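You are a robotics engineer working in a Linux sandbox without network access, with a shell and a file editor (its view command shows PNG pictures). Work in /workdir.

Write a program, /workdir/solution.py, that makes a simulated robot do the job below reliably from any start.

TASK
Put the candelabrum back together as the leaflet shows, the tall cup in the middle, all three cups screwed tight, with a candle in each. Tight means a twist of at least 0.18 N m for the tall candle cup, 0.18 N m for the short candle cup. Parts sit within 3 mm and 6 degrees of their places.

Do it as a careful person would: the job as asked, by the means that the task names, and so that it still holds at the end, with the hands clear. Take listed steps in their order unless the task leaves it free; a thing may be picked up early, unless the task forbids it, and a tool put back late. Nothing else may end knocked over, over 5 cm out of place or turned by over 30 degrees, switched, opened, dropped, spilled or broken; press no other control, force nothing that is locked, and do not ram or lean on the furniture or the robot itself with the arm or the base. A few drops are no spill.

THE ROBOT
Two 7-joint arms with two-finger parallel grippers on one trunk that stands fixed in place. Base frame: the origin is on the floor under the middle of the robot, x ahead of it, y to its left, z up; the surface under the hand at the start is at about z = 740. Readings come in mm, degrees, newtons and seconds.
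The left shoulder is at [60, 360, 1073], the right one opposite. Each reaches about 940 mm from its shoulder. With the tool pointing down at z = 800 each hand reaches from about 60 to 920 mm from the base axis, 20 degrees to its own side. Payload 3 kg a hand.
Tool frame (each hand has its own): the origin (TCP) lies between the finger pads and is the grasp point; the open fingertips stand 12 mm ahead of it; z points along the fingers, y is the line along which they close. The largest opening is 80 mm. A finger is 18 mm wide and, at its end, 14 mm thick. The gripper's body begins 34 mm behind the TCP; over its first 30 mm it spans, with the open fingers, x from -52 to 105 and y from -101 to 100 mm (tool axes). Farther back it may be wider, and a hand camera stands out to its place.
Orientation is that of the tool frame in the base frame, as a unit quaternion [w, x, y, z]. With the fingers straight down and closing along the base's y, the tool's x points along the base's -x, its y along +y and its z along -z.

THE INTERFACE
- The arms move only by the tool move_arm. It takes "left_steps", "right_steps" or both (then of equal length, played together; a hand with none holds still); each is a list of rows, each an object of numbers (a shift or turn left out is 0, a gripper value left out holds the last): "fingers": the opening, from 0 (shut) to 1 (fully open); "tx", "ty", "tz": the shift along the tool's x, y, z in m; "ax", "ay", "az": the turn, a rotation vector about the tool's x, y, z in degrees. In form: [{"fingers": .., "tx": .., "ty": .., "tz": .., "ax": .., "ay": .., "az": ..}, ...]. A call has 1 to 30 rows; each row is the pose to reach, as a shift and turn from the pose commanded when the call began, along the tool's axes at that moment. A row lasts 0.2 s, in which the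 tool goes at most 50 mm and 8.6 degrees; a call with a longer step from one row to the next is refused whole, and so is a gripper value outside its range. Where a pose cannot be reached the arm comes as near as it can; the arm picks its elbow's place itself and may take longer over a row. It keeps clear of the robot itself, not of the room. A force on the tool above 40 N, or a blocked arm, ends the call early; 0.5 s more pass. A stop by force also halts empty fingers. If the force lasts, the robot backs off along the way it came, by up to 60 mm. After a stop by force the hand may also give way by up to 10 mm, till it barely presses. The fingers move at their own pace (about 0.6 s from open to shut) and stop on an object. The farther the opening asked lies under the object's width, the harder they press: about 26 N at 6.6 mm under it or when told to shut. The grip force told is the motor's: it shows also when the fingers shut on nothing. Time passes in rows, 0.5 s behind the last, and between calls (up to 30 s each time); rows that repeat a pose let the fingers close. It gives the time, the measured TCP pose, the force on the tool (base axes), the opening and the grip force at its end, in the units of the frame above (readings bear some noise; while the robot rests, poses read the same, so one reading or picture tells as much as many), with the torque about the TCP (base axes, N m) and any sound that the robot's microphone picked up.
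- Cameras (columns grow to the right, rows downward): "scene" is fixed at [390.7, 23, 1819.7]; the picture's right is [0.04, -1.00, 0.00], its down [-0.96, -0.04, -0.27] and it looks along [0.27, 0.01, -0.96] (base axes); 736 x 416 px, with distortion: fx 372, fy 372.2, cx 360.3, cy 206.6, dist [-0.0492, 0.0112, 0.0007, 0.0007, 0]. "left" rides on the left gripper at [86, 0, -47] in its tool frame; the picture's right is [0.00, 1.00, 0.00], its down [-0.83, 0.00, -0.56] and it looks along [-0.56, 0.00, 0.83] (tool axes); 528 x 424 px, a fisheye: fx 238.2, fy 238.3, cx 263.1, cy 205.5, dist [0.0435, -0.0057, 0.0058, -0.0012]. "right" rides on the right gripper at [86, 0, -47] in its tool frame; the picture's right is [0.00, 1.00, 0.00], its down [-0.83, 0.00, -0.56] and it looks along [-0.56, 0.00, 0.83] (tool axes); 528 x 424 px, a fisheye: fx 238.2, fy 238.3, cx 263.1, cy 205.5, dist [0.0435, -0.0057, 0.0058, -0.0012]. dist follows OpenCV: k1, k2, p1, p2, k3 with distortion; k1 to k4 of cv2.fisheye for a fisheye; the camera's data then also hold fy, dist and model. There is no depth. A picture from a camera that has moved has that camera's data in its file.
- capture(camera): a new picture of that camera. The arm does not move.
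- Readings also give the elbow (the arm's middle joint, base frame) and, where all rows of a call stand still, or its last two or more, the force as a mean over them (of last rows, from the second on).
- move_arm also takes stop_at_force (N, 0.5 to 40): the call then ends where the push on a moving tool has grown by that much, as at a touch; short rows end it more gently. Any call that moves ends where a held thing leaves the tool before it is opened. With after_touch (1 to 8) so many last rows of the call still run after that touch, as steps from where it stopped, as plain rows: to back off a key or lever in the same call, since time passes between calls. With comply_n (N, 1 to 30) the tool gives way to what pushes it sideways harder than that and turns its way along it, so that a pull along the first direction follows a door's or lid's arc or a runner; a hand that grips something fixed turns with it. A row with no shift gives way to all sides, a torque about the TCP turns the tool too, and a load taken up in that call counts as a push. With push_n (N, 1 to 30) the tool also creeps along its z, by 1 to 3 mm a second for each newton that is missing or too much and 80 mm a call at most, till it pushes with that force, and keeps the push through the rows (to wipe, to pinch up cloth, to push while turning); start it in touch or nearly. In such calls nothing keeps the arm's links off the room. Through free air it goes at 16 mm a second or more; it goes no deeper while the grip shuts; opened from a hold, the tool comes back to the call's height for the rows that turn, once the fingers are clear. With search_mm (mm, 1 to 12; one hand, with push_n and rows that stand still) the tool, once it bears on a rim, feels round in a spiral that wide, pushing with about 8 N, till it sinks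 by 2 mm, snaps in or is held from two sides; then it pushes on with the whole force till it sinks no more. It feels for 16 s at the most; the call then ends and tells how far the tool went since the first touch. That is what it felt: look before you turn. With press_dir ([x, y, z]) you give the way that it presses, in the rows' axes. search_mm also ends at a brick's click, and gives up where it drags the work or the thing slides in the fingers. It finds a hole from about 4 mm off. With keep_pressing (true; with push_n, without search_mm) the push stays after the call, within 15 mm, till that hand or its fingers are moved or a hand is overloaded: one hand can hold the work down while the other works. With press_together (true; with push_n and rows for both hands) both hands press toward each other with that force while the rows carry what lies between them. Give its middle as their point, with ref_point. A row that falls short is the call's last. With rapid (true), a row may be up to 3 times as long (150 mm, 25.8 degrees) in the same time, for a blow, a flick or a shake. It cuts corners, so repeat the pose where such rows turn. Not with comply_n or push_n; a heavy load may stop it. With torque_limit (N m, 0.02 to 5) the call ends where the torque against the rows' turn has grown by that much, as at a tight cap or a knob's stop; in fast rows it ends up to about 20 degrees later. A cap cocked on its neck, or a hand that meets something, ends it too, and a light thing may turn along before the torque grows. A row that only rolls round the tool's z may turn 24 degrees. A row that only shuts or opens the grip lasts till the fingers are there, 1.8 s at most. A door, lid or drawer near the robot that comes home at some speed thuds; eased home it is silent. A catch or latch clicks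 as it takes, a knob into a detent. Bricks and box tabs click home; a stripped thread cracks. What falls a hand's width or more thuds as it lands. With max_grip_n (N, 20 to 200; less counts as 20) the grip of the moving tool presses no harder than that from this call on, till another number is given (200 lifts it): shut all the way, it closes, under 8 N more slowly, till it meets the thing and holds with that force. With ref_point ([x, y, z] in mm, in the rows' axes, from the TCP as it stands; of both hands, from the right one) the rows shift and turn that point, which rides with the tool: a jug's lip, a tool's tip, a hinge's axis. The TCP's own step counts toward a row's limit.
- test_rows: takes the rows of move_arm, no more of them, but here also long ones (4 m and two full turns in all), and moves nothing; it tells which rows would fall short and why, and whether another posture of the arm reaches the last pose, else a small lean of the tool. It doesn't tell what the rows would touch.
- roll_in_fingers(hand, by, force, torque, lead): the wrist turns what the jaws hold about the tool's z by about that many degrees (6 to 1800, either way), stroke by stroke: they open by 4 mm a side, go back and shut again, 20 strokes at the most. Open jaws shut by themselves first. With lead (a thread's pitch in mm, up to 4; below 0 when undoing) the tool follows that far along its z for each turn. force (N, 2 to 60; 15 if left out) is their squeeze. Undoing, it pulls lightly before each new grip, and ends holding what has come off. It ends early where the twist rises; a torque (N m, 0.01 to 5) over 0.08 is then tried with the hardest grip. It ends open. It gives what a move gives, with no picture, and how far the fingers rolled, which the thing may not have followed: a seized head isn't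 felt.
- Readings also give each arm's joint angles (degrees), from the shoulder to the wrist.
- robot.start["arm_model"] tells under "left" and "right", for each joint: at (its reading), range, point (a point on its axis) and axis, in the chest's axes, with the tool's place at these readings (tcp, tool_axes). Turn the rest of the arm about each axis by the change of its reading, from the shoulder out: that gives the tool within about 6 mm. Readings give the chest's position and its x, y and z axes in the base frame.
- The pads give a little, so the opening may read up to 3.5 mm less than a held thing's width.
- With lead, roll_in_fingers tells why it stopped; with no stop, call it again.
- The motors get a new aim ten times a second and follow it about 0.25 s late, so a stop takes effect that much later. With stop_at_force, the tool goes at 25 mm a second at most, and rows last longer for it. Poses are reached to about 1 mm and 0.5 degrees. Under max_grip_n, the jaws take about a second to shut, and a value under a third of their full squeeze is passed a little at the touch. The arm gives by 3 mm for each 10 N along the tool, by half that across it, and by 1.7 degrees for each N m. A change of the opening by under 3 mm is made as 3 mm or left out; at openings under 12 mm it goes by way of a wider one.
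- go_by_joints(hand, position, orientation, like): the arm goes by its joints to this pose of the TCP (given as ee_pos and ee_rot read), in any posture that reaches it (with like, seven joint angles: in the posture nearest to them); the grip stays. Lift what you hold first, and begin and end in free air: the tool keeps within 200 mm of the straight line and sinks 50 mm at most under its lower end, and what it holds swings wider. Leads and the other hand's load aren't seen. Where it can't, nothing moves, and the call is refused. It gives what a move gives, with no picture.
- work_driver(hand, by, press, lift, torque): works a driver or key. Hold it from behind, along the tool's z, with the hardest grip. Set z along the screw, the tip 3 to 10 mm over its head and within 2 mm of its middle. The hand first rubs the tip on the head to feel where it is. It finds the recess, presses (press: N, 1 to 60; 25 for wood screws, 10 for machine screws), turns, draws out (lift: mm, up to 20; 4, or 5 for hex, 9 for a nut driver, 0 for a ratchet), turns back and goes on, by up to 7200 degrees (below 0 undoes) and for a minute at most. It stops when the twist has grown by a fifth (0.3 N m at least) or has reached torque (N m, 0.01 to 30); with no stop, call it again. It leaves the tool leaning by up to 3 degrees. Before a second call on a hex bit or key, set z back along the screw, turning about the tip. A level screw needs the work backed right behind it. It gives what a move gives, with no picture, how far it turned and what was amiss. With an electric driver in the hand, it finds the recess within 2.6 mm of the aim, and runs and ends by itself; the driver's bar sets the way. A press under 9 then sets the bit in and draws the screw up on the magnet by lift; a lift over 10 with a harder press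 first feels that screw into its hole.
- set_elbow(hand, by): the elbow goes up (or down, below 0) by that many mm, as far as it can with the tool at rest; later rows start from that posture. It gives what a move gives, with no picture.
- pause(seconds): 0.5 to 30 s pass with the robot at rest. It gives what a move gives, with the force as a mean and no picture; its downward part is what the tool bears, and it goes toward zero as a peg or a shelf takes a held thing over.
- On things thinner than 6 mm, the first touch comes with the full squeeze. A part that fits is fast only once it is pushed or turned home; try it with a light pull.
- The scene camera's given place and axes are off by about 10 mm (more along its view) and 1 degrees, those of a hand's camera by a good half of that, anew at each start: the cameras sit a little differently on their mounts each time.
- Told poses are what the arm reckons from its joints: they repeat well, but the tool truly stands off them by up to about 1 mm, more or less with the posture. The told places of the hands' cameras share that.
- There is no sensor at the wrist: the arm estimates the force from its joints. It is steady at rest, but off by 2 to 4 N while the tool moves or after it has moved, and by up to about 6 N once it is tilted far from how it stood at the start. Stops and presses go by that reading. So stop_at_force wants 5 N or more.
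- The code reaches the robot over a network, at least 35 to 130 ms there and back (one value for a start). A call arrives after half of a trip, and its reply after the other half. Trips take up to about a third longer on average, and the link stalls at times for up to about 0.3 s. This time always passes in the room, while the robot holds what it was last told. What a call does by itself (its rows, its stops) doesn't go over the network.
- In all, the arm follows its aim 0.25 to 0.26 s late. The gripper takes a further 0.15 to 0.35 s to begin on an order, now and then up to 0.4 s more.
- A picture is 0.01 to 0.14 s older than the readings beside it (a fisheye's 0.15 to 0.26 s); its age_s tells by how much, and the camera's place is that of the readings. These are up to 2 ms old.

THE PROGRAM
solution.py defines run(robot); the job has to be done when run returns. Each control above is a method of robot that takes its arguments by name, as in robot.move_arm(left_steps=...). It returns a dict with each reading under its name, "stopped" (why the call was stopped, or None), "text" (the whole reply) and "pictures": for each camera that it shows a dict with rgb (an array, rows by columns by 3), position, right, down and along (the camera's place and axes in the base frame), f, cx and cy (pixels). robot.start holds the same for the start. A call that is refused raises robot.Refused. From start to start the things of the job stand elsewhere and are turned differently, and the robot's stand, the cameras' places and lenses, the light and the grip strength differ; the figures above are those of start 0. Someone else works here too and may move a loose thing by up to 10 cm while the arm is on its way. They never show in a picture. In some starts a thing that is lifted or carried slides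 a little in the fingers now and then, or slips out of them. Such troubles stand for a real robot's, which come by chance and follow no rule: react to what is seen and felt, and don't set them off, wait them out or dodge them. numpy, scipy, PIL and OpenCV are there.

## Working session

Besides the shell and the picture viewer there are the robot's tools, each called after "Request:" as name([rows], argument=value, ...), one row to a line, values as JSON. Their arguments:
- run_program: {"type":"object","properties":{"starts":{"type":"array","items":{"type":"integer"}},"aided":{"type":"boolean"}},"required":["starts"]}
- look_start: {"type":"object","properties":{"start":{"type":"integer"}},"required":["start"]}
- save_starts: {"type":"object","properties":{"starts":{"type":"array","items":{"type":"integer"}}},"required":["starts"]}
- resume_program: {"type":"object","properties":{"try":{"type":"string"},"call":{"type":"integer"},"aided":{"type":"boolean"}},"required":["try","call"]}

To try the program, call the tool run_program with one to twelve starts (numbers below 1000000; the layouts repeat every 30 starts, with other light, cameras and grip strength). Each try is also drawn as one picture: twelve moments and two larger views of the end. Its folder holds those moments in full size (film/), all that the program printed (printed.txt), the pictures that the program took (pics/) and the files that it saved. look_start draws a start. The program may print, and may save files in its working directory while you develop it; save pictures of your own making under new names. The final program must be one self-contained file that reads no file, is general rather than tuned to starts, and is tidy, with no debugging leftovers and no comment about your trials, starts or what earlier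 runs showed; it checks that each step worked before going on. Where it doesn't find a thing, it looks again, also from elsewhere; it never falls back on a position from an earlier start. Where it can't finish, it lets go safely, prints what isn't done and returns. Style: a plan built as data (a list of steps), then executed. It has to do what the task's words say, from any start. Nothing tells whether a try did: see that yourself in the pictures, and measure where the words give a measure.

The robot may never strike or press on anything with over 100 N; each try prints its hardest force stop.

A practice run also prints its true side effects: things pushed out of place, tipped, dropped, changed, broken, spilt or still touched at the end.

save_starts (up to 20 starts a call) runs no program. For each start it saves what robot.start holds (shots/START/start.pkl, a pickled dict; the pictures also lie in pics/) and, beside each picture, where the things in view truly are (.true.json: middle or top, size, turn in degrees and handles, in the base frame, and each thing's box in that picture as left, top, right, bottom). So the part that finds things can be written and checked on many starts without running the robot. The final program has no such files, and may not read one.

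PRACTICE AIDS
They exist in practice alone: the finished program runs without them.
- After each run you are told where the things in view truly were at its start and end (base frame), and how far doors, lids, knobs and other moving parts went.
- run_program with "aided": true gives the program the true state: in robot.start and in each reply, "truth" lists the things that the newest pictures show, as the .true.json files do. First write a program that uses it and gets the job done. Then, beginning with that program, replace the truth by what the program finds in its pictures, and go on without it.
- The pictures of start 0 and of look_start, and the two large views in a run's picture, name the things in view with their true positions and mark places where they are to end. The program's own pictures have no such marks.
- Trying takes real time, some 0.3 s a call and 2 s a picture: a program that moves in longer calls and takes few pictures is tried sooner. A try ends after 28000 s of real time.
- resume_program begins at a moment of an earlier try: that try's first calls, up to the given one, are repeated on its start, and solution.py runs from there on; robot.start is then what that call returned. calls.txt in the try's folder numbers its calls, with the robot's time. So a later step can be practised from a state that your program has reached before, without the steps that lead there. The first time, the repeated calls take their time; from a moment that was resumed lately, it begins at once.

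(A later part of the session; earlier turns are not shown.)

```bash
cd /workdir && cat src/c_vision.py src/d_room.py
```

```text
# ---------------------------------------------------------------- pictures

def finger_boxes(opening):
    """Both fingers as boxes (low corner, high corner) in the tool frame."""
    boxes = []
    for side in (1, -1):
        for half, inner, outer, back, front in ((9, 0, 14, -8, 12), (10, 4, 21, -20, -8),
                                                (11, 8, 27, -34, -20)):
            low, high = sorted((side * (opening / 2 + inner), side * (opening / 2 + outer)))
            boxes.append(((-half, low, back), (half, high, front)))
    return boxes


PALM_BOX = ((-24, -102, -92), (24, 102, -34))


class Eye:
    """A hand camera's own errors: of its place on the mount and of its colours."""

    def __init__(self):
        self.fix = np.zeros(6)      # shift and turn, in the camera's axes
        self.tint = None            # the table's colour as this camera shows it
        self.sightings = []         # (view, mark, height, pixel), to calibrate on


class View:
    """One picture of a hand camera."""

    def __init__(self, eye, picture, tool_pos, tool_rot, opening):
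        self.eye, self.lens = eye, picture
        self.rgb = np.asarray(picture["rgb"], np.float32)
        self.told_pos = np.array(picture["position"], float)
        self.told_axes = np.array([picture[k] for k in ("right", "down", "along")], float).T
        self.tool_pos, self.tool_rot, self.opening = tool_pos, tool_rot, opening
        self.maps = {}

    def pose(self, fix=None):
        fix = self.eye.fix if fix is None else fix
        return self.told_pos + self.told_axes @ fix[:3], self.told_axes @ turn(fix[3:])

    def bend(self, angle):
        k, square = self.lens["dist"], angle * angle
        return angle * (1 + square * (k[0] + square * (k[1] + square * (k[2] + square * k[3]))))

    def project(self, points, fix=None):
        origin, axes = self.pose(fix)
        local = (np.asarray(points) - origin) @ axes
        off = np.hypot(local[..., 0], local[..., 1]) + 1e-9
        scale = self.bend(np.minimum(np.arctan2(off, local[..., 2]), 1.5)) / off
        return np.stack([self.lens["cx"] + self.lens["f"] * scale * local[..., 0],
                         self.lens["cy"] + self.lens["fy"] * scale * local[..., 1]], -1)

    def rays(self, pixels):
        x = (pixels[..., 0] - self.lens["cx"]) / self.lens["f"]
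        y = (pixels[..., 1] - self.lens["cy"]) / self.lens["fy"]
        off = np.hypot(x, y) + 1e-9
        angle = off
        for _ in range(5):
            angle = angle * off / self.bend(angle)
        local = np.stack([x / off * np.sin(angle), y / off * np.sin(angle), np.cos(angle)], -1)
        return local @ self.pose()[1].T

    def on_level(self, pixel, z):
        origin, ray = self.pose()[0], self.rays(np.asarray(pixel, float))
        return origin + ray * (z - origin[2]) / min(ray[2], -1e-3)

    def scale(self, point):
        """Pixels to the mm at this point."""
        return self.lens["f"] / np.linalg.norm(point - self.pose()[0])

    def usable(self):
        """Where the picture shows the room, and not the gripper or the lens's rim."""
        if "usable" not in self.maps:
            rows, columns = self.rgb.shape[:2]
            pixels = np.dstack(np.meshgrid(np.arange(0.5, columns, 2), np.arange(0.5, rows, 2)))
            rays = self.rays(pixels)
            free = rays @ self.pose()[1][:, 2] > np.cos(1.03)
            origin = (self.pose()[0] - self.tool_pos) @ self.tool_rot
            inverse = 1.0 / (rays @ self.tool_rot + 1e-9)
            for low, high in finger_boxes(self.opening) + [PALM_BOX]:
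                a, b = (np.array(low) - origin) * inverse, (np.array(high) - origin) * inverse
                free &= np.minimum(a, b).max(-1).clip(0) > np.maximum(a, b).min(-1)
            free = cv2.erode(free.astype(np.uint8), disc(2), borderValue=0)
            self.maps["usable"] = cv2.resize(free, (columns, rows), interpolation=cv2.INTER_NEAREST)
        return self.maps["usable"]

    def shows(self, points):
        return sample(self.usable(), self.project(points)) > 0

    def table_pixels(self):
        grid = np.mgrid[380:860:10, -300:520:10, TABLE:TABLE + 1].reshape(3, -1).T
        return self.project(grid[self.shows(grid)])

    def table_tint(self):
        logs = np.log(sample(self.rgb, self.table_pixels()) + 4)
        return np.median(logs - logs.mean(1, keepdims=True), 0)

    def tones(self):
        """Yellowness, greenness and brightness as log ratios; the table's hue is zero."""
        if "tones" not in self.maps:
            red, green, blue = cv2.split(np.log(cv2.GaussianBlur(self.rgb, (0, 0), 0.7) + 4)
                                         - self.eye.tint.astype(np.float32))
            self.maps["tones"] = red - blue, green - (red + blue) / 2, (red + green + blue) / 3
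        return self.maps["tones"]

    def warmth(self):
        """Yellowness with the part taken out that comes from shade; the table's is zero."""
        yellow, _, bright = self.tones()
        warm = yellow + 0.14 * bright
        return warm - np.median(sample(warm, self.table_pixels()))

    def likeness(self, stuff):
        """A map that drops by about 1 where a thing of this stuff ends."""
        if stuff not in self.maps:
            yellow, green, bright = self.tones()
            if stuff == "brass":
                glare = ramp(self.rgb[..., 0], 215, 245)
                like = np.maximum(ramp(yellow, 0.35, 0.8) * ramp(green + 0.15 * yellow, -0.12, 0.02), glare)
            elif stuff == "ruby":
                like = ramp(-green, 0.08, 0.3)
            elif stuff == "wax":
                like = np.where(yellow < 0.6, yellow.clip(-0.2, 0.4) / 0.2 + bright / 0.8, bright / 0.8)
            elif stuff == "marble":
                like = green.clip(-0.05, 0.2) / 0.1 + yellow.clip(-0.1, 0.2) / 0.3
            else:
                like = -bright / 0.5 - yellow
            self.maps[stuff] = like.astype(np.float32)
        return self.maps[stuff]

    def colours(self):
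        """Linear colours with the hue stressed, in which edges are pinned down."""
        if "colours" not in self.maps:
            red, green, blue = cv2.split(cv2.GaussianBlur(self.rgb, (0, 0), 0.6)
                                         * np.exp(-self.eye.tint).astype(np.float32))
            self.maps["colours"] = cv2.merge([red - blue, 1.5 * (green - (red + blue) / 2),
                                              (red + green + blue) / 6])
        return self.maps["colours"]

    def patches(self, stuff):
        """A mask of what may be a part of this stuff."""
        yellow, green, _ = self.tones()
        if stuff == "wax":
            yellow = cv2.GaussianBlur(yellow, (0, 0), 1.0)
            width = int(16 * self.scale(self.on_level((self.lens["cx"], 120), TABLE + 50))) + 3
            strong = cv2.dilate((yellow > 0.55).astype(np.uint8), disc(3))
            mask = (cv2.morphologyEx(yellow, cv2.MORPH_TOPHAT, disc(width)) > 0.11) & (strong == 0)
            mask = cv2.morphologyEx(mask.astype(np.uint8), cv2.MORPH_OPEN, disc(2))
        elif stuff == "marble":
            mask = (cv2.GaussianBlur(green, (0, 0), 2.0) > 0.045) & (yellow < 0.3)
            mask = cv2.morphologyEx(mask.astype(np.uint8), cv2.MORPH_OPEN, disc(2))
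            mask = cv2.morphologyEx(mask, cv2.MORPH_CLOSE, disc(7))
        else:
            mask = (self.likeness(stuff) > 0.5).astype(np.uint8)
        return ndimage.binary_fill_holes(mask).astype(np.uint8) * self.usable()

    def cover(self, parts, grow=0):
        """A mask of where these parts show."""
        mask = np.zeros(self.rgb.shape[:2], np.uint8)
        for part in parts:
            draw(mask, [self.project(part.at(piece)) for piece in part.kind.slices])
        return cv2.dilate(mask, disc(grow)) if grow else mask


def sample(image, pixels):
    """The image at these pixels; zero outside it."""
    flat = np.ascontiguousarray(pixels, np.float32).reshape(-1, 2)
    if not len(flat):
        return np.zeros(pixels.shape[:-1] + image.shape[2:], image.dtype)
    padded = np.resize(flat, (-(-len(flat) // 256), 256, 2))
    values = cv2.remap(image, padded, None, cv2.INTER_LINEAR).reshape(-1, *image.shape[2:])
    return values[:len(flat)].reshape(pixels.shape[:-1] + image.shape[2:])


def draw(mask, pieces):
    for pixels in pieces:
        cv2.fillConvexPoly(mask, cv2.convexHull(np.round(pixels * 16).astype(np.int32)), 1, shift=4)


# ---------------------------------------------------------------- fitting outlines

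def outline(view, part):
    """Points on the part that bound it in this view, with their outward normals in the picture."""
    points = part.at(part.kind.points)
    pixels = view.project(points)
    corner = pixels.min(0) - 3
    size = pixels.max(0) + 3 - corner
    zoom = float(np.clip(400 / size.max(), 2, 8))
    mask = np.zeros(np.ceil(size[::-1] * zoom).astype(int), np.uint8)
    cuts = np.cumsum([len(piece) for piece in part.kind.slices])[:-1]
    draw(mask, np.split((pixels - corner) * zoom, cuts))
    line = max(cv2.findContours(mask, cv2.RETR_EXTERNAL, cv2.CHAIN_APPROX_NONE)[0], key=len)
    line = ndimage.gaussian_filter1d(line[:, 0] / zoom + corner, 0.5 * zoom, axis=0, mode="wrap")
    way = np.roll(line, -int(zoom), 0) - np.roll(line, int(zoom), 0)
    every = max(int(1.5 * zoom), len(line) // 160)
    line, way = line[::every], way[::every]
    normals = way[:, ::-1] * (-1, 1) / (np.linalg.norm(way, axis=1, keepdims=True) + 1e-9)
    origin = view.pose()[0]
    nearest = np.linalg.norm(line[:, None] - pixels[None, ::2], axis=2).argmin(1) * 2
    depth = np.linalg.norm(points[nearest] - origin, axis=1, keepdims=True)
    return origin + view.rays(line) * depth, normals


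def hole_outline(view, part):
    radius, height = part.kind.hole
    points = part.at(ring(radius, (0, 0, height)))
    pixels = view.project(points)
    way = np.roll(pixels, -1, 0) - np.roll(pixels, 1, 0)
    normals = way[:, ::-1] * (-1, 1) / (np.linalg.norm(way, axis=1, keepdims=True) + 1e-9)
    return points, normals * np.sign(((pixels - pixels.mean(0)) * normals).sum())


def find_edges(view, stuff, pixels, normals, reach):
    """How far out along each normal the stuff's edge lies, and how clear it is (0 to 1)."""
    steps = np.arange(-reach - 1.5, reach + 1.6, 0.5)
    spots = pixels[:, None] + normals[:, None] * steps[:, None]
    colours = sample(view.colours(), spots)
    sharp = np.linalg.norm(colours[:, 4:-2] - colours[:, 2:-4], axis=2)
    if stuff == "steel":
        clear = ramp(np.linalg.norm(colours[:, 6:] - colours[:, :-6], axis=2), 2, 12)
    else:
        like = sample(view.likeness(stuff), spots)
        clear = ramp(like[:, :-6] - like[:, 6:], 0.1, 0.7)
    steps = steps[3:-3]
    merit = clear * sharp
    best = (merit * np.exp(-0.7 * (steps / reach) ** 2)).argmax(1)
    near = np.abs(steps - steps[best, None]) < 1.1
    weights = near * merit ** 2 + 1e-9
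    return (weights * steps).sum(1) / weights.sum(1), clear[np.arange(len(best)), best]


def measure(view, part, reach, hidden=None):
    """Outline points, normals, edge offsets and clearness for what this view shows of the part."""
    lines = [(part.kind.stuff, *outline(view, part))]
    if part.kind.hole and part.state != "fitted":
        toward = view.pose()[0] - part.middle
        facing = part.rot[:, 2] @ toward / np.linalg.norm(toward)
        if facing * part.kind.hole[0] * view.scale(part.middle) > 3.0:
            lines.append(("hole", *hole_outline(view, part)))
    found = []
    for stuff, points, normals in lines:
        pixels = view.project(points)
        keep = sample(view.usable(), pixels) > 0
        if hidden is not None and stuff != "hole":
            keep &= sample(hidden, pixels + normals) == 0
        found.append((points[keep], normals[keep],
                      *find_edges(view, stuff, pixels[keep], normals[keep], reach)))
    return [np.concatenate(column) for column in zip(*found)]


def shifts(*ways, doubt=30.0):
    """Freedoms of a fit: (shift and turn for one unit, how many units it may be off)."""
    return [(np.r_[way, 0, 0, 0], doubt) for way in ways]


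def turns(*axes, doubt=30.0):
    return [(np.r_[0, 0, 0, axis], doubt) for axis in axes]


def on_table(part):
    """The freedoms of a part that rests on the table."""
    round_from_above = abs(part.rot[2, 2]) > 0.9 and not part.kind.extra
    return shifts((1, 0, 0), (0, 1, 0)) + ([] if round_from_above else turns(UP))


def fit(part, views, freedoms=None, reaches=(8, 4, 2), hidden=None):
    """Moves a copy of the part till its outline lies on the pictures' edges.

    Returns the copy and the share of its visible outline that the pictures bear out.
    """
    freedoms = freedoms or on_table(part)
    ways = np.array([way for way, _ in freedoms], float)
    stiffness = np.diag([doubt ** -2.0 for _, doubt in freedoms])
    hidden = hidden or {}
    moved = np.zeros(len(ways))
    for reach in reaches:
        slopes, offsets, weights = [], [], []
        for view in views:
            points, normals, offset, clear = measure(view, part, reach, hidden.get(view))
            flows = ways[:, None, :3] + np.cross(np.radians(ways[:, None, 3:]), points - part.middle)
            change = (view.project(points + 0.1 * flows) - view.project(points)) / 0.1
            slopes.append((change * normals).sum(2).T)
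            offsets.append(offset)
            weights.append(clear)
        slopes, offsets, weights = map(np.concatenate, (slopes, offsets, weights))
        if len(offsets) < 12:
            return part, 0.0
        step = np.zeros(len(ways))
        for spread in reach * np.array([1.0, 0.6, 0.4, 0.3, 0.3]):
            trust = weights / (1 + ((offsets - slopes @ step) / spread) ** 2) ** 2
            step = np.linalg.solve(slopes.T @ (trust[:, None] * slopes) + stiffness,
                                   slopes.T @ (trust * offsets) - stiffness @ moved)
        moved += step
        shift, spin = step @ ways[:, :3], turn(step @ ways[:, 3:])
        part = replace(part, pos=part.middle + shift + spin @ (part.pos - part.middle),
                       rot=spin @ part.rot)
    return part, float(np.mean(weights * np.exp(-((offsets - slopes @ step) / 1.2) ** 2)))


def blobs(view, stuff, known=()):
    """Patches of this stuff that no known part explains.

    Each is (middle pixel, area in pixels, the two pixels at the ends of its long axis).
    """
    mask = view.patches(stuff) & (1 - view.cover(known, 2))
    count, labels, stats, middles = cv2.connectedComponentsWithStats(mask)
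    found = []
    for index in range(1, count):
        if stats[index, cv2.CC_STAT_AREA] >= 40:
            pixels = np.argwhere(labels == index)[:, ::-1] - middles[index]
            spread, axes = np.linalg.eigh(pixels.T @ pixels / len(pixels))
            half = axes[:, 1] * np.sqrt(spread[1])
            found.append((middles[index], len(pixels), (middles[index] - half, middles[index] + half)))
    return found


def seeing(views, part):
    """The views that show the part well."""
    points = part.at(part.kind.points[::7])
    return [view for view in views if view.shows(points).mean() > 0.8
            and view.pose()[0][2] - part.middle[2] > 0.6 * apart(view.pose()[0], part.middle)]


def candidates(kind, views, tilts, known=()):
    """Poses in which such a part may rest in these views, as (support, part), the best first."""
    guesses = []
    for view in views:
        for middle, area, ends in blobs(view, kind.stuff, known):
            for tilt in tilts:
                z = resting(kind, (0, 0), 0, tilt).middle[2]
                place = view.on_level(middle, z)
                if not (280 < place[0] < 1050 and -480 < place[1] < 750):
                    continue
                yaw = yaw_of(view.on_level(ends[1], z) - view.on_level(ends[0], z))
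                for way in ((yaw, yaw + 180) if 0 < tilt < 180 else (yaw if kind.extra else 0,)):
                    part = resting(kind, place, way, tilt)
                    misfit = abs(np.log(area / (view.cover([part]).sum() + 1.0)))
                    if misfit < 0.75:
                        guesses.append((misfit, part))
    tried, found = [], []
    hidden = {view: view.cover(known, 1) for view in views}
    for _, part in sorted(guesses, key=lambda guess: guess[0]):
        if any(apart(part.middle, other.middle) < 0.4 * kind.radius + 4
               and part.rot[:, 2] @ other.rot[:, 2] > 0.9 for other in tried):
            continue
        tried.append(part)
        good = seeing(views, part)
        if len(good) >= min(2, len(views)):
            part, support = fit(part, good, reaches=(12, 6, 3, 2) if kind is BASE else (6, 3, 2),
                                hidden=hidden)
            found.append((support, part))
            tried.append(part)
    return sorted(found, key=lambda entry: -entry[0])


# ---------------------------------------------------------------- calibrating

def calibrate(eye, free_heights=False):
    """Finds the camera's true place on the hand from marks that it saw from several poses."""
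    sightings = eye.sightings
    marks = {mark: index for index, mark in enumerate({s[1]: 0 for s in sightings})}
    which = np.array([marks[s[1]] for s in sightings])
    heights = np.array([s[2] for s in sightings])
    pixels = np.array([s[3] for s in sightings])
    groups = {view: np.array([s[0] is view for s in sightings]) for view, *_ in sightings}
    places = np.array([view.on_level(pixel, z) for view, _, z, pixel in sightings])
    doubts = np.array([np.hypot(0.3, 0.3 * s[0].scale(p)) for s, p in zip(sightings, places)])
    first = np.array([places[which == index].mean(0) for index in range(len(marks))])
    first[:, 2] = 0.0

    def errors(values):
        fix, spots = values[:6], values[6:].reshape(-1, 3)
        points = spots[which] + heights[:, None] * UP
        seen = np.empty_like(pixels)
        for view, group in groups.items():
            seen[group] = view.project(points[group], fix)
        return np.r_[((seen - pixels) / doubts[:, None]).ravel(), fix / (8, 8, 8, 1, 1, 1),
                     spots[:, 2] / (6.0 if free_heights else 0.2)]

    eye.fix = least_squares(errors, np.r_[eye.fix, first.ravel()], loss="cauchy", f_scale=2.0,
                            max_nfev=25).x[:6]
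    for view in groups:
        view.maps.pop("usable", None)


def calibrate_roughly(eye, views):
    """A first calibration on the middles of small brass patches."""
    marks = []
    for view in views:
        for middle, area, _ in blobs(view, "brass"):
            place = view.on_level(middle, TABLE + 12)
            size = np.sqrt(area) / view.scale(place)
            whole = view.shows(place + ring(0.8 * size, (0, 0, 0), count=12)).all()
            if whole and 14 < size < 60:
                mark = next((m for m in marks if apart(m[0][0], place) < 22), None)
                if mark is None:
                    marks.append([(place, view, middle)])
                else:
                    mark.append((place, view, middle))
    eye.sightings = [(view, index, TABLE + 12, pixel) for index, mark in enumerate(marks)
                     if len(mark) >= 3 for _, view, pixel in mark]
    if len(eye.sightings) >= 9:
        calibrate(eye, free_heights=True)
    eye.sightings = []


def note_sighting(view, part, mark):
    """Keeps the pixel at which this view shows the part, for calibrating."""
    seen, support = fit(part, [view], reaches=(4, 2, 2))
    if support > 0.6:
        view.eye.sightings.append((view, mark, seen.middle[2], view.project(seen.middle)))


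# ---------------------------------------------------------------- the room

class Room:
    """What stands on and around the table besides the parts, as maps of the distance to it."""
    CELL, CORNER, SIZE = 2.5, np.array([200.0, -600.0]), (400, 580)
    LOW_HEIGHT = 32.0           # of racks and trays
    LEAN = 0.42                 # how far a propped-up leaflet recedes for each mm of height

    def __init__(self, views, parts):
        x, y = np.indices(self.SIZE) * self.CELL + self.CORNER[:, None, None]
        cells = np.dstack([x, y, np.full(self.SIZE, TABLE)])
        seen, bare, bright = np.zeros((3, *self.SIZE))
        for view in views:
            pixels = view.project(cells)
            yellow, green, warm = (sample(cv2.GaussianBlur(tone, (0, 0), 1.0), pixels)
                                   for tone in (*view.tones()[:2], view.warmth()))
            rays = cells - view.pose()[0]
            steep = ramp(-rays[..., 2] / np.linalg.norm(rays, axis=2), 0.35, 0.7)
            weight = steep * sample(view.usable() & (1 - view.cover(parts, 3)), pixels)
            seen += weight
            bare += weight * ((warm < 0.1) & (np.abs(green) < 0.06))
            bright += weight * (yellow > 0.5)
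        to_part = np.min([np.hypot(x - cx, y - cy) - radius for part in parts
                          for cx, cy, radius, _ in columns(part)], 0)
        labels, _ = ndimage.label(opened((bare > 0.3 * seen) | ((seen < 0.5) & (to_part < 30)), 2))
        table = labels == np.bincount(labels[labels > 0]).argmax()
        coloured = cv2.dilate(opened(~table & (bright > 0.6 * seen), 3).astype(np.uint8), disc(4)) > 0
        labels, _ = ndimage.label(opened(~table & ~coloured, 5) & (x > 370))
        large = np.bincount(labels.ravel()) * self.CELL ** 2 > 120 ** 2
        tall = ndimage.binary_fill_holes(large[labels] & (labels > 0))
        self.wall = float(np.median(np.where(table, y, 0).max(1)[(x[:, 0] > 420) & (x[:, 0] < 800)]))
        self.masks = opened(~table & ~tall, 5) & (x > 370), tall & (y < self.wall - 25), ~table
        self.low, self.leaning, self.edge = (
            ndimage.distance_transform_edt(~mask).astype(np.float32) * self.CELL for mask in self.masks)

    def lookup(self, distances, points):
        index = np.round((points[..., :2] - self.CORNER) / self.CELL).astype(int)
        return distances[index[..., 0].clip(0, self.SIZE[0] - 1), index[..., 1].clip(0, self.SIZE[1] - 1)]

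    def distance(self, points):
        height = points[..., 2] - TABLE
        low = np.hypot(self.lookup(self.low, points), (height - self.LOW_HEIGHT).clip(0))
        drawn_back = points - self.LEAN * height[..., None] * np.array([1.0, 0.0, 0.0])
        return np.minimum(np.minimum(low, 0.9 * self.lookup(self.leaning, drawn_back)),
                          self.wall - points[..., 1])


def opened(mask, radius):
    return cv2.morphologyEx(mask.astype(np.uint8), cv2.MORPH_OPEN, disc(radius)) > 0


def columns(part):
    """Upright cylinders (x, y, radius, top) that enclose the part."""
    kind = part.kind
    if abs(part.rot[2, 2]) < 0.9 and not kind.extra:
        heights = np.linspace(0.3 * kind.radius, kind.height - 0.3 * kind.radius, 6)
        spine = part.at(heights[:, None] * UP)
        return np.c_[spine[:, :2], np.full(6, kind.radius + 1), spine[:, 2] + kind.radius]
    found = []
    for piece in kind.slices:
        points = part.at(piece)
        middle = points[:, :2].mean(0)
        found.append([*middle, np.linalg.norm(points[:, :2] - middle, axis=1).max(), points[:, 2].max()])
    return np.array(found)
```

```bash
cd /workdir && cat src/e_arm.py src/f_hand.py src/g_bench.py
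```

```text
# ---------------------------------------------------------------- the arms
# A pose is (x, y, z, yaw, pitch): the fingers close along a level line, and lean toward yaw by
# pitch. Yaw isn't wrapped, so it also tells which way the wrist is wound.

def tool_axes(poses):
    yaw, pitch = np.radians(poses[..., 3:4]), np.radians(poses[..., 4:5])
    ahead = np.concatenate([np.cos(yaw), np.sin(yaw), 0 * yaw], -1)
    return np.stack([-np.cos(pitch) * ahead - np.sin(pitch) * UP, np.cross(UP, ahead),
                     np.sin(pitch) * ahead - np.cos(pitch) * UP], -1)


def raised(pose, by):
    return pose + np.array([0.0, 0.0, by, 0.0, 0.0])


def between(waypoints, step=14.0, spin=7.0):
    """Poses along the straight legs through these waypoints, without the first."""
    legs = []
    for a, b in zip(waypoints, waypoints[1:]):
        count = max(np.linalg.norm(b[:3] - a[:3]) / step, np.linalg.norm(b[3:] - a[3:]) / spin, 1)
        legs.append(np.linspace(a, b, int(np.ceil(count)) + 1)[1:])
    return np.vstack(legs)


def finger_balls(opening):
    """Balls (x, y, z, radius with a margin) that cover the fingers, in the tool frame."""
    return np.array([(x, side * (opening / 2 + out), z, 5.5) for side in (1, -1) for x in (-6, 0, 6)
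                     for out, z in ((3, 9), (11, 9), (11, 0), (17, -10), (23, -22), (23, -30))])


PALM_BALLS = np.array(
    [(x, y, -45, 17) for x in (-13, 0, 13) for y in np.linspace(-90, 90, 13)]
    + [(0, y, z, 31) for y in np.linspace(-78, 78, 7) for z in (-68, -95)]
    + [(-43, y, z, 14) for y in (-8, 8) for z in (-49, -61, -73)]
    + [(45, 0, -77, 14), (60, 0, -70, 14), (90, 0, -54, 25)]
    + [(0, y, -128, 40) for y in (-62, 62)] + [(0, 0, z, 58) for z in (-130, -170, -210, -250)], float)


class Arm:
    """The kinematics of one arm."""

    def __init__(self, name, start):
        model, chest = start["arm_model"][name], np.array(start["chest axes"], float)
        self.inward = -1.0 if name == "left" else 1.0
        self.first = np.array(model["at"], float)
        self.points = np.array(start["chest position"]) + np.array(model["point"]) @ chest
        self.axes = np.array(model["axis"]) @ chest
        self.axes /= np.linalg.norm(self.axes, axis=1, keepdims=True)
        self.tcp = np.array(start[name + "_ee_pos"], float)
        self.rot = matrix_of(start[name + "_ee_rot"])
        self.shoulder = self.points[0]
        self.limits = np.array(model["range"], float) + (6, -6)
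        self.limits[3] = 41, 172
        self.limits[4] = -70, 70

    def chain(self, angles):
        """Points on the joints' axes, these axes, the TCP and the tool's axes, for many postures."""
        rot, shift = np.eye(3), np.zeros((len(angles), 3))
        points, axes = [], []
        for point, axis, angle in zip(self.points, self.axes, np.radians(angles - self.first).T):
            points.append(rot @ point + shift)
            cross = np.cross(np.eye(3), axis)
            rot = rot @ (np.eye(3) + np.sin(angle)[:, None, None] * cross
                         + (1 - np.cos(angle))[:, None, None] * (cross @ cross))
            axes.append(rot @ axis)
            shift = points[-1] - rot @ point
        return np.stack(points, 1), np.stack(axes, 1), rot @ self.tcp + shift, rot @ self.rot

    def improve(self, angles, poses, locked=()):
        """The least change of the joints toward these poses, and what they missed them by."""
        points, axes, tcp, rot = self.chain(angles)
        miss = np.c_[poses[:, :3] - tcp, 150 * np.cross(rot, tool_axes(poses), axis=1).sum(2)]
        slopes = np.concatenate([np.cross(axes, tcp[:, None] - points), 300 * axes], 2)
        slopes[:, list(locked)] = 0.0
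        step = np.linalg.solve(slopes @ slopes.transpose(0, 2, 1) + 30 * np.eye(7),
                               slopes @ miss[..., None])[..., 0]
        step /= np.maximum(1, np.abs(step).max(1, keepdims=True) / 0.35)
        return angles + np.degrees(step), np.linalg.norm(miss, axis=1)

    def solve(self, poses):
        """The usual postures for these poses, and which of them the arm reaches with room to spare.

        In them the elbow is up, and the upper arm never points outward.
        """
        flange = poses[:, :3] - 207 * tool_axes(poses)[..., 2] - self.shoulder
        bearing = np.degrees(np.arctan2(flange[:, 1], flange[:, 0]))
        angles = np.tile([0.0, 10.0, 0.0, 115.0, 0.0, 55.0, 0.0], (len(poses), 1))
        angles[:, 0] = (bearing * self.inward).clip(3) * self.inward * np.sign(self.axes[0, 2])
        angles[:, 6] = (poses[:, 3] - bearing) * np.sign(self.axes[6, 2])
        for _ in range(16):
            angles, miss = self.improve(angles, poses, locked=[0])
            angles[:, 3] = angles[:, 3].clip(33, 178)
        within = (angles > self.limits[:, 0]) & (angles < self.limits[:, 1])
        return angles, within.all(1) & (miss < 1.5)

    def follow(self, angles, poses):
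        """The postures that the robot itself takes along these poses; they drift from the usual ones."""
        postures = []
        for pose in poses:
            for _ in range(2):
                angles = self.improve(angles[None], pose[None])[0][0]
            postures.append(angles)
        return np.array(postures)

    def link_balls(self, angles):
        """Balls that cover the wrist and the forearm in these postures."""
        points, axes, tcp, rot = self.chain(angles)
        wrist, elbow = points[:, 5], points[:, 3]
        back = axes[:, 4] * np.sign(((elbow - wrist) * axes[:, 4]).sum(1, keepdims=True))
        side = axes[:, 5] * self.inward * np.sign(self.axes[5, 1])
        middles = [(wrist + tcp - 207 * rot[..., 2]) / 2] + [
            wrist + along * back + out * side
            for along, out in ((0, 0), (0, 72), (65, 80), (130, 72), (195, 40), (260, 0), (340, 0))]
        radii = np.broadcast_to(np.array([68.0, 72, 76, 72, 70, 75, 80, 85])[:, None], (len(angles), 8, 1))
        return np.concatenate([np.stack(middles, 1), radii], 2)

    def within_reach(self, pose):
        """The pose, drawn toward the shoulder if the arm would have to stretch for it."""
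        flange = pose[:3] - 207 * tool_axes(pose)[:, 2] - self.shoulder
        out = np.hypot(*flange[:2])
        too_far = max(0.0, out - 84 - np.sqrt(700 ** 2 - flange[2] ** 2))
        return pose - np.r_[flange[:2] / out * too_far, 0, 0, 0]


def distance_to(cylinders, points):
    """How far each point is from the nearest of these upright cylinders."""
    nearest = np.full(points.shape[:-1], 500.0)
    for x, y, radius, top in cylinders:
        aside = np.hypot(points[..., 0] - x, points[..., 1] - y) - radius
        nearest = np.minimum(nearest, np.hypot(aside.clip(0), (points[..., 2] - top).clip(0)))
    return nearest


class Hand:
    """One arm with its gripper and camera."""

    def __init__(self, robot, reading, name):
        self.robot, self.reading, self.name = robot, reading, name
        self.arm, self.eye = Arm(name, robot.start), Eye()
        self.held = None            # the part in the fingers
        self.hold = None            # a copy of that part, placed in the tool frame

    @property
    def pos(self):
        return np.array(self.reading[self.name + "_ee_pos"], float)

    @property
    def rot(self):
        return matrix_of(self.reading[self.name + "_ee_rot"])

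    @property
    def angles(self):
        return np.array(self.reading[self.name + "_joint angles"], float)

    @property
    def opening(self):
        return float(self.reading[self.name + "_gripper_width"])

    @property
    def pose(self):
        rot = self.rot
        yaw = yaw_of(np.cross(rot[:, 1], UP))
        wound = yaw_of(self.pos - self.arm.shoulder) + self.angles[6] * np.sign(self.arm.axes[6, 2])
        pitch = np.degrees(np.arctan2(rot[:, 2] @ heading(yaw), -rot[2, 2]))
        return np.r_[self.pos, wound + wrap(yaw - wound), pitch]

    def call(self, control, **arguments):
        """Runs one of the robot's controls; tells why it stopped, if it did."""
        self.reading.update(getattr(self.robot, control)(**arguments))
        return self.reading["stopped"]

    def rows(self, rows, **options):
        return self.call("move_arm", **{self.name + "_steps": rows}, **options)

    def move(self, *waypoints, pace=36.0, opening=None, **options):
        """Goes along straight legs, so many mm to a row; tells why it stopped, if it did."""
        doubled = [pose for pose in waypoints for _ in range(2)][:-1]
        poses = between([self.pose, *doubled], pace, 7.5)
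        fingers = {} if opening is None else {"fingers": min(1.0, opening / 80)}
        for batch in np.array_split(poses, -(-len(poses) // 22)):
            steps = np.c_[(batch[:, :3] - self.pos) @ self.rot / 1000, turn_of(self.rot.T @ tool_axes(batch))]
            stop = self.rows([dict(zip(("tx", "ty", "tz", "ax", "ay", "az"), step), **fingers)
                              for step in steps.tolist()], **options)
            if stop:
                return stop
        return None

    def home_in(self, pose):
        """Goes to a pose close by, and takes out what the servo has left over."""
        for _ in range(3):
            if np.linalg.norm(self.pos - pose[:3]) < 0.45 or self.move(pose, pace=15.0):
                break

    def grip(self, opening):
        self.rows([{"fingers": float(min(1.0, opening / 80))}])

    def raise_elbow(self):
        """Brings the arm back to the posture that its model has."""
        points = self.arm.chain(self.arm.solve(self.pose[None])[0])[0][0]
        if np.linalg.norm(points[3] - self.reading[self.name + "_elbow"]) > 60:
            self.call("set_elbow", hand=self.name, by=100)

    def look(self):
        picture = self.robot.capture(camera=self.name)["pictures"][self.name]
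        return View(self.eye, picture, self.pos, self.rot, self.opening)

    def carried(self):
        """The held part where it is now."""
        return replace(self.hold, pos=self.pos + self.rot @ self.hold.pos, rot=self.rot @ self.hold.rot)

    def take(self, part, seen=None):
        """Notes that the fingers hold this part, which they have centred between them."""
        seen = seen or part
        self.held, part.state = part, "held"
        self.hold = replace(part, pos=(seen.pos - self.pos) @ self.rot, rot=self.rot.T @ seen.rot)
        self.hold.pos[1] -= self.hold.at((0, 0, part.kind.grip))[1]


# ---------------------------------------------------------------- getting about

PARKED = {"left": np.array([370.0, 400.0, 1100.0, 0.0, 0.0]),
          "right": np.array([380.0, -480.0, 1100.0, 0.0, 0.0])}
SPARE = 16.0                    # how much wider than a part the fingers open for it


def grasp_pose(part, yaw, pitch):
    pose = np.array([0.0, 0.0, 0.0, yaw, pitch])
    axes = tool_axes(pose)
    pose[:3] = part.at((0, 0, part.kind.grip)) - 5 * axes[:, 2]
    pose[2] = max(pose[2], part.span[0] + 1.5 - 12 * axes[2, 2] + 9 * abs(axes[2, 0]))
    return pose


def grasp_poses(part, pitches):
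    if part.kind is ARM or abs(part.rot[2, 2]) < 0.9:
        yaws = yaw_of(part.rot[:, 0 if part.kind is ARM else 2]) + np.arange(-360, 361, 180)
    else:
        yaws = np.arange(-270, 271, 15)
    return np.array([grasp_pose(part, yaw, pitch) for yaw in yaws for pitch in pitches])


def hover_over(part, grasp):
    """How far over the grasp the fingers are clear of the part, and the camera has it in view."""
    return max(35.0, part.at((0, 0, part.kind.height))[2] + 30 - grasp[2])


def held_at(hold, foot, yaw, pitch=0.0):
    """The pose that brings the held part's foot to this point."""
    pose = np.array([0.0, 0.0, 0.0, yaw, pitch])
    pose[:3] = foot - tool_axes(pose) @ hold.pos
    return pose


class Bench:
    """What is known of the table, and how the hands get about over it."""

    def __init__(self, robot):
        reading = dict(robot.start)
        self.left, self.right = self.hands = [Hand(robot, reading, name) for name in HANDS]
        self.parts = []
        self.room = None

    def other(self, hand):
        return self.right if hand is self.left else self.left

    def standing(self, but=None):
        """All parts that no hand holds."""
        return [part for part in self.parts if part.state != "held" and part is not but]

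    def clearance(self, hand, poses, opening, parts, hold=None):
        """The room left around the hand, its load and its arm at each pose; -100 if out of reach."""
        angles, reached = hand.arm.solve(poses)
        gaps = np.full(len(poses), -100.0)
        if not reached.any():
            return gaps
        poses, links = poses[reached], hand.arm.link_balls(angles[reached])
        tips = finger_balls(opening)
        if hold is not None:
            points = hold.at(hold.kind.points[::5])
            tips = np.vstack([tips, np.c_[points, np.full(len(points), 3.0)]])
        balls = np.vstack([tips, PALM_BALLS])
        middles = poses[:, None, :3] + balls[:, :3] @ tool_axes(poses).transpose(0, 2, 1)
        middles = np.concatenate([middles, links[..., :3]], 1)
        distance = distance_to([c for part in parts for c in columns(part)], middles)
        if self.room:
            distance = np.minimum(distance, self.room.distance(middles))
        body = distance[:, len(tips):]
        np.minimum(body, middles[:, len(tips):, 2] - TABLE, out=body)
        idle = self.other(hand)
        parked = PARKED[idle.name]
        for *middle, radius in [(*raised(parked, 70)[:3], 125),
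                                *idle.arm.link_balls(idle.arm.solve(parked[None])[0])[0]]:
            np.minimum(body, np.linalg.norm(middles[:, len(tips):] - middle, axis=2) - radius, out=body)
        gaps[reached] = (distance - np.r_[balls[:, 3], links[0, :, 3]]).min(1)
        return gaps

    def rate(self, hand, poses, lift, opening, parts, hold=None):
        """The least clearance on the way down to each pose from so far above."""
        shares = np.linspace(0, 1, 3)
        ways = np.vstack([raised(poses, lift * share) for share in shares])
        return self.clearance(hand, ways, opening, parts, hold).reshape(len(shares), -1).min(0)

    def routes(self, hand, start, goal):
        """Ways from start to goal: up, across and down, some with a halt to turn the wrist."""
        if apart(start, goal) < 25:
            yield [goal]
        shoulder = hand.arm.shoulder
        in_front = shoulder + 480 * heading(20 * hand.arm.inward)
        lowest = TABLE + 100 + (hand.hold.at(hand.hold.kind.points)[:, 2].max() if hand.held else 0)
        for height in np.arange(max(start[2], goal[2], lowest), 1135, 30):
            ends = [hand.arm.within_reach(raised(pose, height - pose[2])) for pose in (start, goal)]
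            yield [*ends, goal]
            for halt in ((start + goal) / 2, in_front):
                halts = [hand.arm.within_reach(np.r_[
                    halt[:2], height, end[3] + yaw_of(halt[:3] - shoulder) - yaw_of(end[:3] - shoulder), end[4]])
                    for end in ends]
                yield [ends[0], *halts, ends[1], goal]

    def find_route(self, hand, goal, opening):
        start, parts = hand.pose, self.standing()
        at_ends = self.clearance(hand, np.array([start, goal]), opening, parts, hand.hold)
        best, best_score = None, -np.inf
        for route in self.routes(hand, start, goal):
            poses = between([start, *route])
            if 25 - 0.25 * len(poses) < best_score:
                continue
            gaps = self.clearance(hand, poses, opening, parts, hand.hold)
            off = [np.linalg.norm((poses - end) * (1, 1, 0, 1.5, 1.5), axis=1) for end in (start, goal)]
            if at_ends[0] == -100:
                gaps[(gaps == -100) & (np.linalg.norm(poses - start, axis=1) < 60)] = 25
            excused = np.max([(25 - max(gap, 0)) * ramp(d, 70, 10) for gap, d in zip(at_ends, off)], 0)
            score = min(25, (gaps + excused.clip(0)).min()) - 0.25 * len(poses)
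            if gaps.min() >= max(min(0, *at_ends) - 1, -20) and score > best_score:
                best, best_score = route, score
        return best

    def travel(self, hand, goal, opening=None):
        """Goes to the goal by a free route, the other hand parked."""
        idle = self.other(hand)
        if goal is not PARKED[hand.name] and apart(idle.pos, PARKED[idle.name]) > 30:
            self.travel(idle, PARKED[idle.name])
        route = self.find_route(hand, goal, max(hand.opening, opening or 0))
        if route is None:
            raise Upset(f"no free way for the {hand.name} hand")
        stop = hand.move(*route, pace=30.0 if hand.held else 38.0, opening=opening)
        if stop:
            raise Upset(f"the {hand.name} hand was stopped on its way: {stop}")
        hand.raise_elbow()
```

```bash
cd /workdir && cat dev/tv.py dev/spy.py dev/tr.py dev/t1.py dev/build.py dev/t4.py dev/run_close2.py; ls runs; ls shots | head -50
```

```text
import sys,pickle,json,glob,time; sys.path.insert(0,'/workdir/dev')
from mont import mont
from summ import truth
def src(*names):
    g={'__name__':'sol'}
    import types; m=types.ModuleType('sol'); sys.modules['sol']=m
    for f in sorted(glob.glob('/workdir/src/*.py')):
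        if not names or f.split('/')[-1][0] in names: exec(compile(open(f).read(),f,'exec'),m.__dict__)
    return m
import numpy as np,cv2
from scipy.spatial.transform import Rotation
def qmat(q): return Rotation.from_quat([q[1],q[2],q[3],q[0]]).as_matrix()
def loadview(S,eye,run,n,h=None,opening=80):
    p=pickle.load(open(f'/workdir/runs/{run}/{n}.pkl','rb'))['pic']
    A=np.array([p[k] for k in('right','down','along')]).T
    M=np.array([[0,1,0],[-0.8263,0,-0.5632],[-0.5632,0,0.8263]]).T
    R=A@M.T
    return S.View(eye,p,np.array(p['position'])-R@[86,0,-47],R,opening)
def survey(S,st):
    eyes={h:S.Eye() for h in('left','right')}
    V={'right':[loadview(S,eyes['right'],f'009_start{st}',f's{k}','right') for k in range(5)],'left':[loadview(S,eyes['left'],f'009_start{st}',f's{k}','left') for k in range(6,13)]}
    for h in V: eyes[h].tint=np.median([v.table_tint() for v in V[h]],0)
    return eyes,V
STARTS=[1,3,7,9,11,12,15,16,20,25,26,29]
def overlay(S,v,parts,z=4,pad=14,label='',centre=None,size=None):
    px=np.vstack([v.project(p.at(p.kind.points)) for p in parts]); c=(px.min(0)+px.max(0))/2
    size=size or (px.max(0)-px.min(0)).max()+2*pad
    z=z if z>0 else -z/size
    M=np.array([[-z,0,z*(c[0]+size/2)],[0,-z,z*(c[1]+size/2)]])
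    im=cv2.warpAffine(np.ascontiguousarray(v.rgb[...,::-1]).astype(np.uint8),M,(int(size*z),int(size*z)),flags=cv2.INTER_CUBIC)
    for p in parts:
        P,N,off,cl=S.measure(v,p,2)
        for q,o,k in zip(v.project(P),off,cl):
            u=M@[q[0],q[1],1]; cv2.circle(im,(int(u[0]*16),int(u[1]*16)),16,(0,255,0) if k>0.5 and abs(o)<1 else (255,0,255),-1,cv2.LINE_AA,4)
    cv2.putText(im,label,(4,14),0,0.45,(0,255,255),1)
    return im
def true_parts(S,T):
    K={k.name:k for k in S.INVENTORY}; K['dinner candle']=S.CANDLE
    out=[]
    for t in T:
        k=K.get(t['name'])
        if k: out.append(S.resting(k,t['centre'],t['yaw']+(180 if t['tilt']>45 else 0),85 if t['tilt']>45 else 0))
    return out
import pickle, json, os, sys
class Spy:
    """dev only: logs every call and keeps the pictures"""
    def __init__(s,robot):
        s.r=robot; s.start=robot.start; s.Refused=robot.Refused; s.n=0; s.last=dict(robot.start); s.T=time.time()
        if 'arm_model' in robot.start: pickle.dump({k:v for k,v in robot.start.items() if k!='pictures'},open('start.pkl','wb'))
    def __getattr__(s,name):
        def f(**kw):
            r=getattr(s.r,name)(**kw); s.n+=1; s.last.update(r)
            rec={k:v for k,v in r.items() if k not in('pictures','text','arm_model','chest position','chest axes')}
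            rec['text']=[l for l in r['text'].split('\n') if not l.startswith(('left','right','chest','t:','stops so','truth'))][:4]
            rec.update(n=s.n,call=name,real=round(time.time()-s.T),kw={k:(v if not k.endswith('steps') else [len(v),v[-1]]) for k,v in kw.items()})
            with open('trace.jsonl','a') as o: o.write(json.dumps(rec,default=lambda x:np.asarray(x).tolist())+'\n')
            if name=='capture' and kw['camera']!='scene':
                h=kw['camera']
                pickle.dump({'pic':r['pictures'][h],'hand':h,'pos':s.last[h+'_ee_pos'],'rot':s.last[h+'_ee_rot'],'opening':s.last[h+'_gripper_width'],'truth':r.get('truth')},open(f'v{s.n:04d}.pkl','wb'))
            return r
        return f
import json,sys,pickle; sys.path.insert(0,'/workdir/dev')
from tv import *
def trace(run): return [json.loads(l) for l in open(f'/workdir/runs/{run}/trace.jsonl')]
import sys; sys.path.insert(0,'/workdir/dev')
from tv import *
S=src()
np.set_printoptions(precision=2,suppress=True)
for st in map(int,sys.argv[1:]):
    eyes,V=survey(S,st); T=truth(st)
    t0=time.time()
    for h in V: S.calibrate_roughly(eyes[h],V[h]); print(st,h,eyes[h].fix,eyes[h].tint)
    print('cal',time.time()-t0)
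    views=V['left']+V['right']
    for kind in S.INVENTORY:
        t0=time.time()
        c=S.candidates(kind,views,[kind.lean] if kind is S.TALL_CUP else [0])
        out=[]
        for sup,p in c[:S.INVENTORY[kind]+2]:
            t=min(T,key=lambda t:S.apart(t['centre'],p.middle))
            out.append(f"{sup:.2f} {t['name'][:9]} {S.apart(t['centre'],p.middle):.1f}")
        print(f'  {kind.name:17s} {time.time()-t0:.1f}s',' | '.join(out))
import glob,sys
files=sorted(glob.glob('/workdir/src/*.py'))+sys.argv[1:]
open('/workdir/solution.py','w').write(''.join(open(f).read() for f in files).rstrip('\n')+'\n')
import sys; sys.path.insert(0,'/workdir/dev')
from tv import *
S=src()
ims=[]
for st in STARTS:
    eyes,V=survey(S,st)
    for h in V: S.calibrate_roughly(eyes[h],V[h])
    parts=true_parts(S,truth(st))
    t0=time.time(); R=S.Room(V['left']+V['right'],parts); print(st,R.wall,time.time()-t0)
    im=np.full(R.SIZE+(3,),200,np.uint8); im[R.masks[2]]=(90,90,90); im[R.masks[0]]=(0,160,255); im[R.masks[1]]=(255,100,0)
    im[:,int((R.wall+600)/2.5)]=(0,0,255)
    for p in parts:
        for x,y,r,_ in S.columns(p): cv2.circle(im,(int((y+600)/2.5),int((x-200)/2.5)),int(r/2.5),(0,120,0),1)
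    im=np.ascontiguousarray(im[::-1,::-1]); cv2.putText(im,str(st),(4,14),0,0.5,(0,255,255),1)
    ims.append(im)
mont(ims,3)
import pickle
def run2(robot):
    b=Bench(robot); h=b.left
    T=[]
    for c in ('scene','left','right'):
        for t in robot.capture(camera=c)['truth']:
            if not any(s['name']==t['name'] and s['centre']==t['centre'] for s in T): T.append(t)
    K={k.name:k for k in INVENTORY}; K['dinner candle']=CANDLE
    for t in T:
        k=K[t['name']]; b.parts.append(resting(k,t['centre'],t['yaw']+(180 if t['tilt']>45 else 0),85 if t['tilt']>45 else 0))
    base=b.parts[[p.kind for p in b.parts].index(BASE)]; b.parts.append(Part(ROD,base.pos.copy()))
    class R:
        def distance(s,p): return np.minimum(np.minimum(550-p[...,1],0.9*(850-p[...,0]+0.42*(p[...,2]-740))),np.maximum(740-p[...,0],p[...,2]-775))
    b.room=R(); n=0; done=set()
    for p in sorted(b.parts,key=lambda p:apart(p.pos,(450,200)))[:4]:
        if p.kind in done or p.kind is BASE: continue
        done.add(p.kind); bear=yaw_of(p.pos-h.arm.shoulder)
        for dy,pitch,up,back in ((0,0,25,0),(-90,25,20,15),(-170,-25,25,0),(80,0,35,20),(-45,35,5,35)):
            top=p.span[1]
            g=np.r_[p.middle[:2]-back*heading(bear+dy)[:2],top+up,bear+dy,pitch]
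            while b.clearance(h,g[None],80,b.parts)[0]<5 and g[2]<top+70: g[2]+=10
            if g[2]>=top+70: continue
            try: b.travel(h,g,80)
            except Upset as e: print(e); continue
            e1=h.pos-g[:3]; h.home_in(g); v=h.look()
            pickle.dump({'pic':v.lens,'kind':p.kind.name,'pos':h.pos,'rot':h.rot},open(f'c{n}.pkl','wb')); n+=1
            q=h.arm.solve(h.pose[None])[0]
            print(n,p.kind.name[:6],e1.round(1),(h.pos-g[:3]).round(1),h.angles[2],np.linalg.norm(h.arm.link_balls(q)-h.arm.link_balls(h.angles[None]),axis=2).max().round(),file=open('log.txt','a'))
    print('done',n,h.reading['t'])
003_start0
004_start0
005_start0
006_start0
007_start0
008_start0
009_start1
009_start11
009_start12
009_start15
009_start16
009_start20
009_start25
009_start26
009_start29
009_start3
009_start7
009_start9
010_start0
010_start1
010_start9
011_start0
011_start1
012_start0
0
1
10
11
12
13
14
15
16
17
18
19
2
20
21
22
23
24
25
26
27
28
29
3
4
5
6
7
8
9
```

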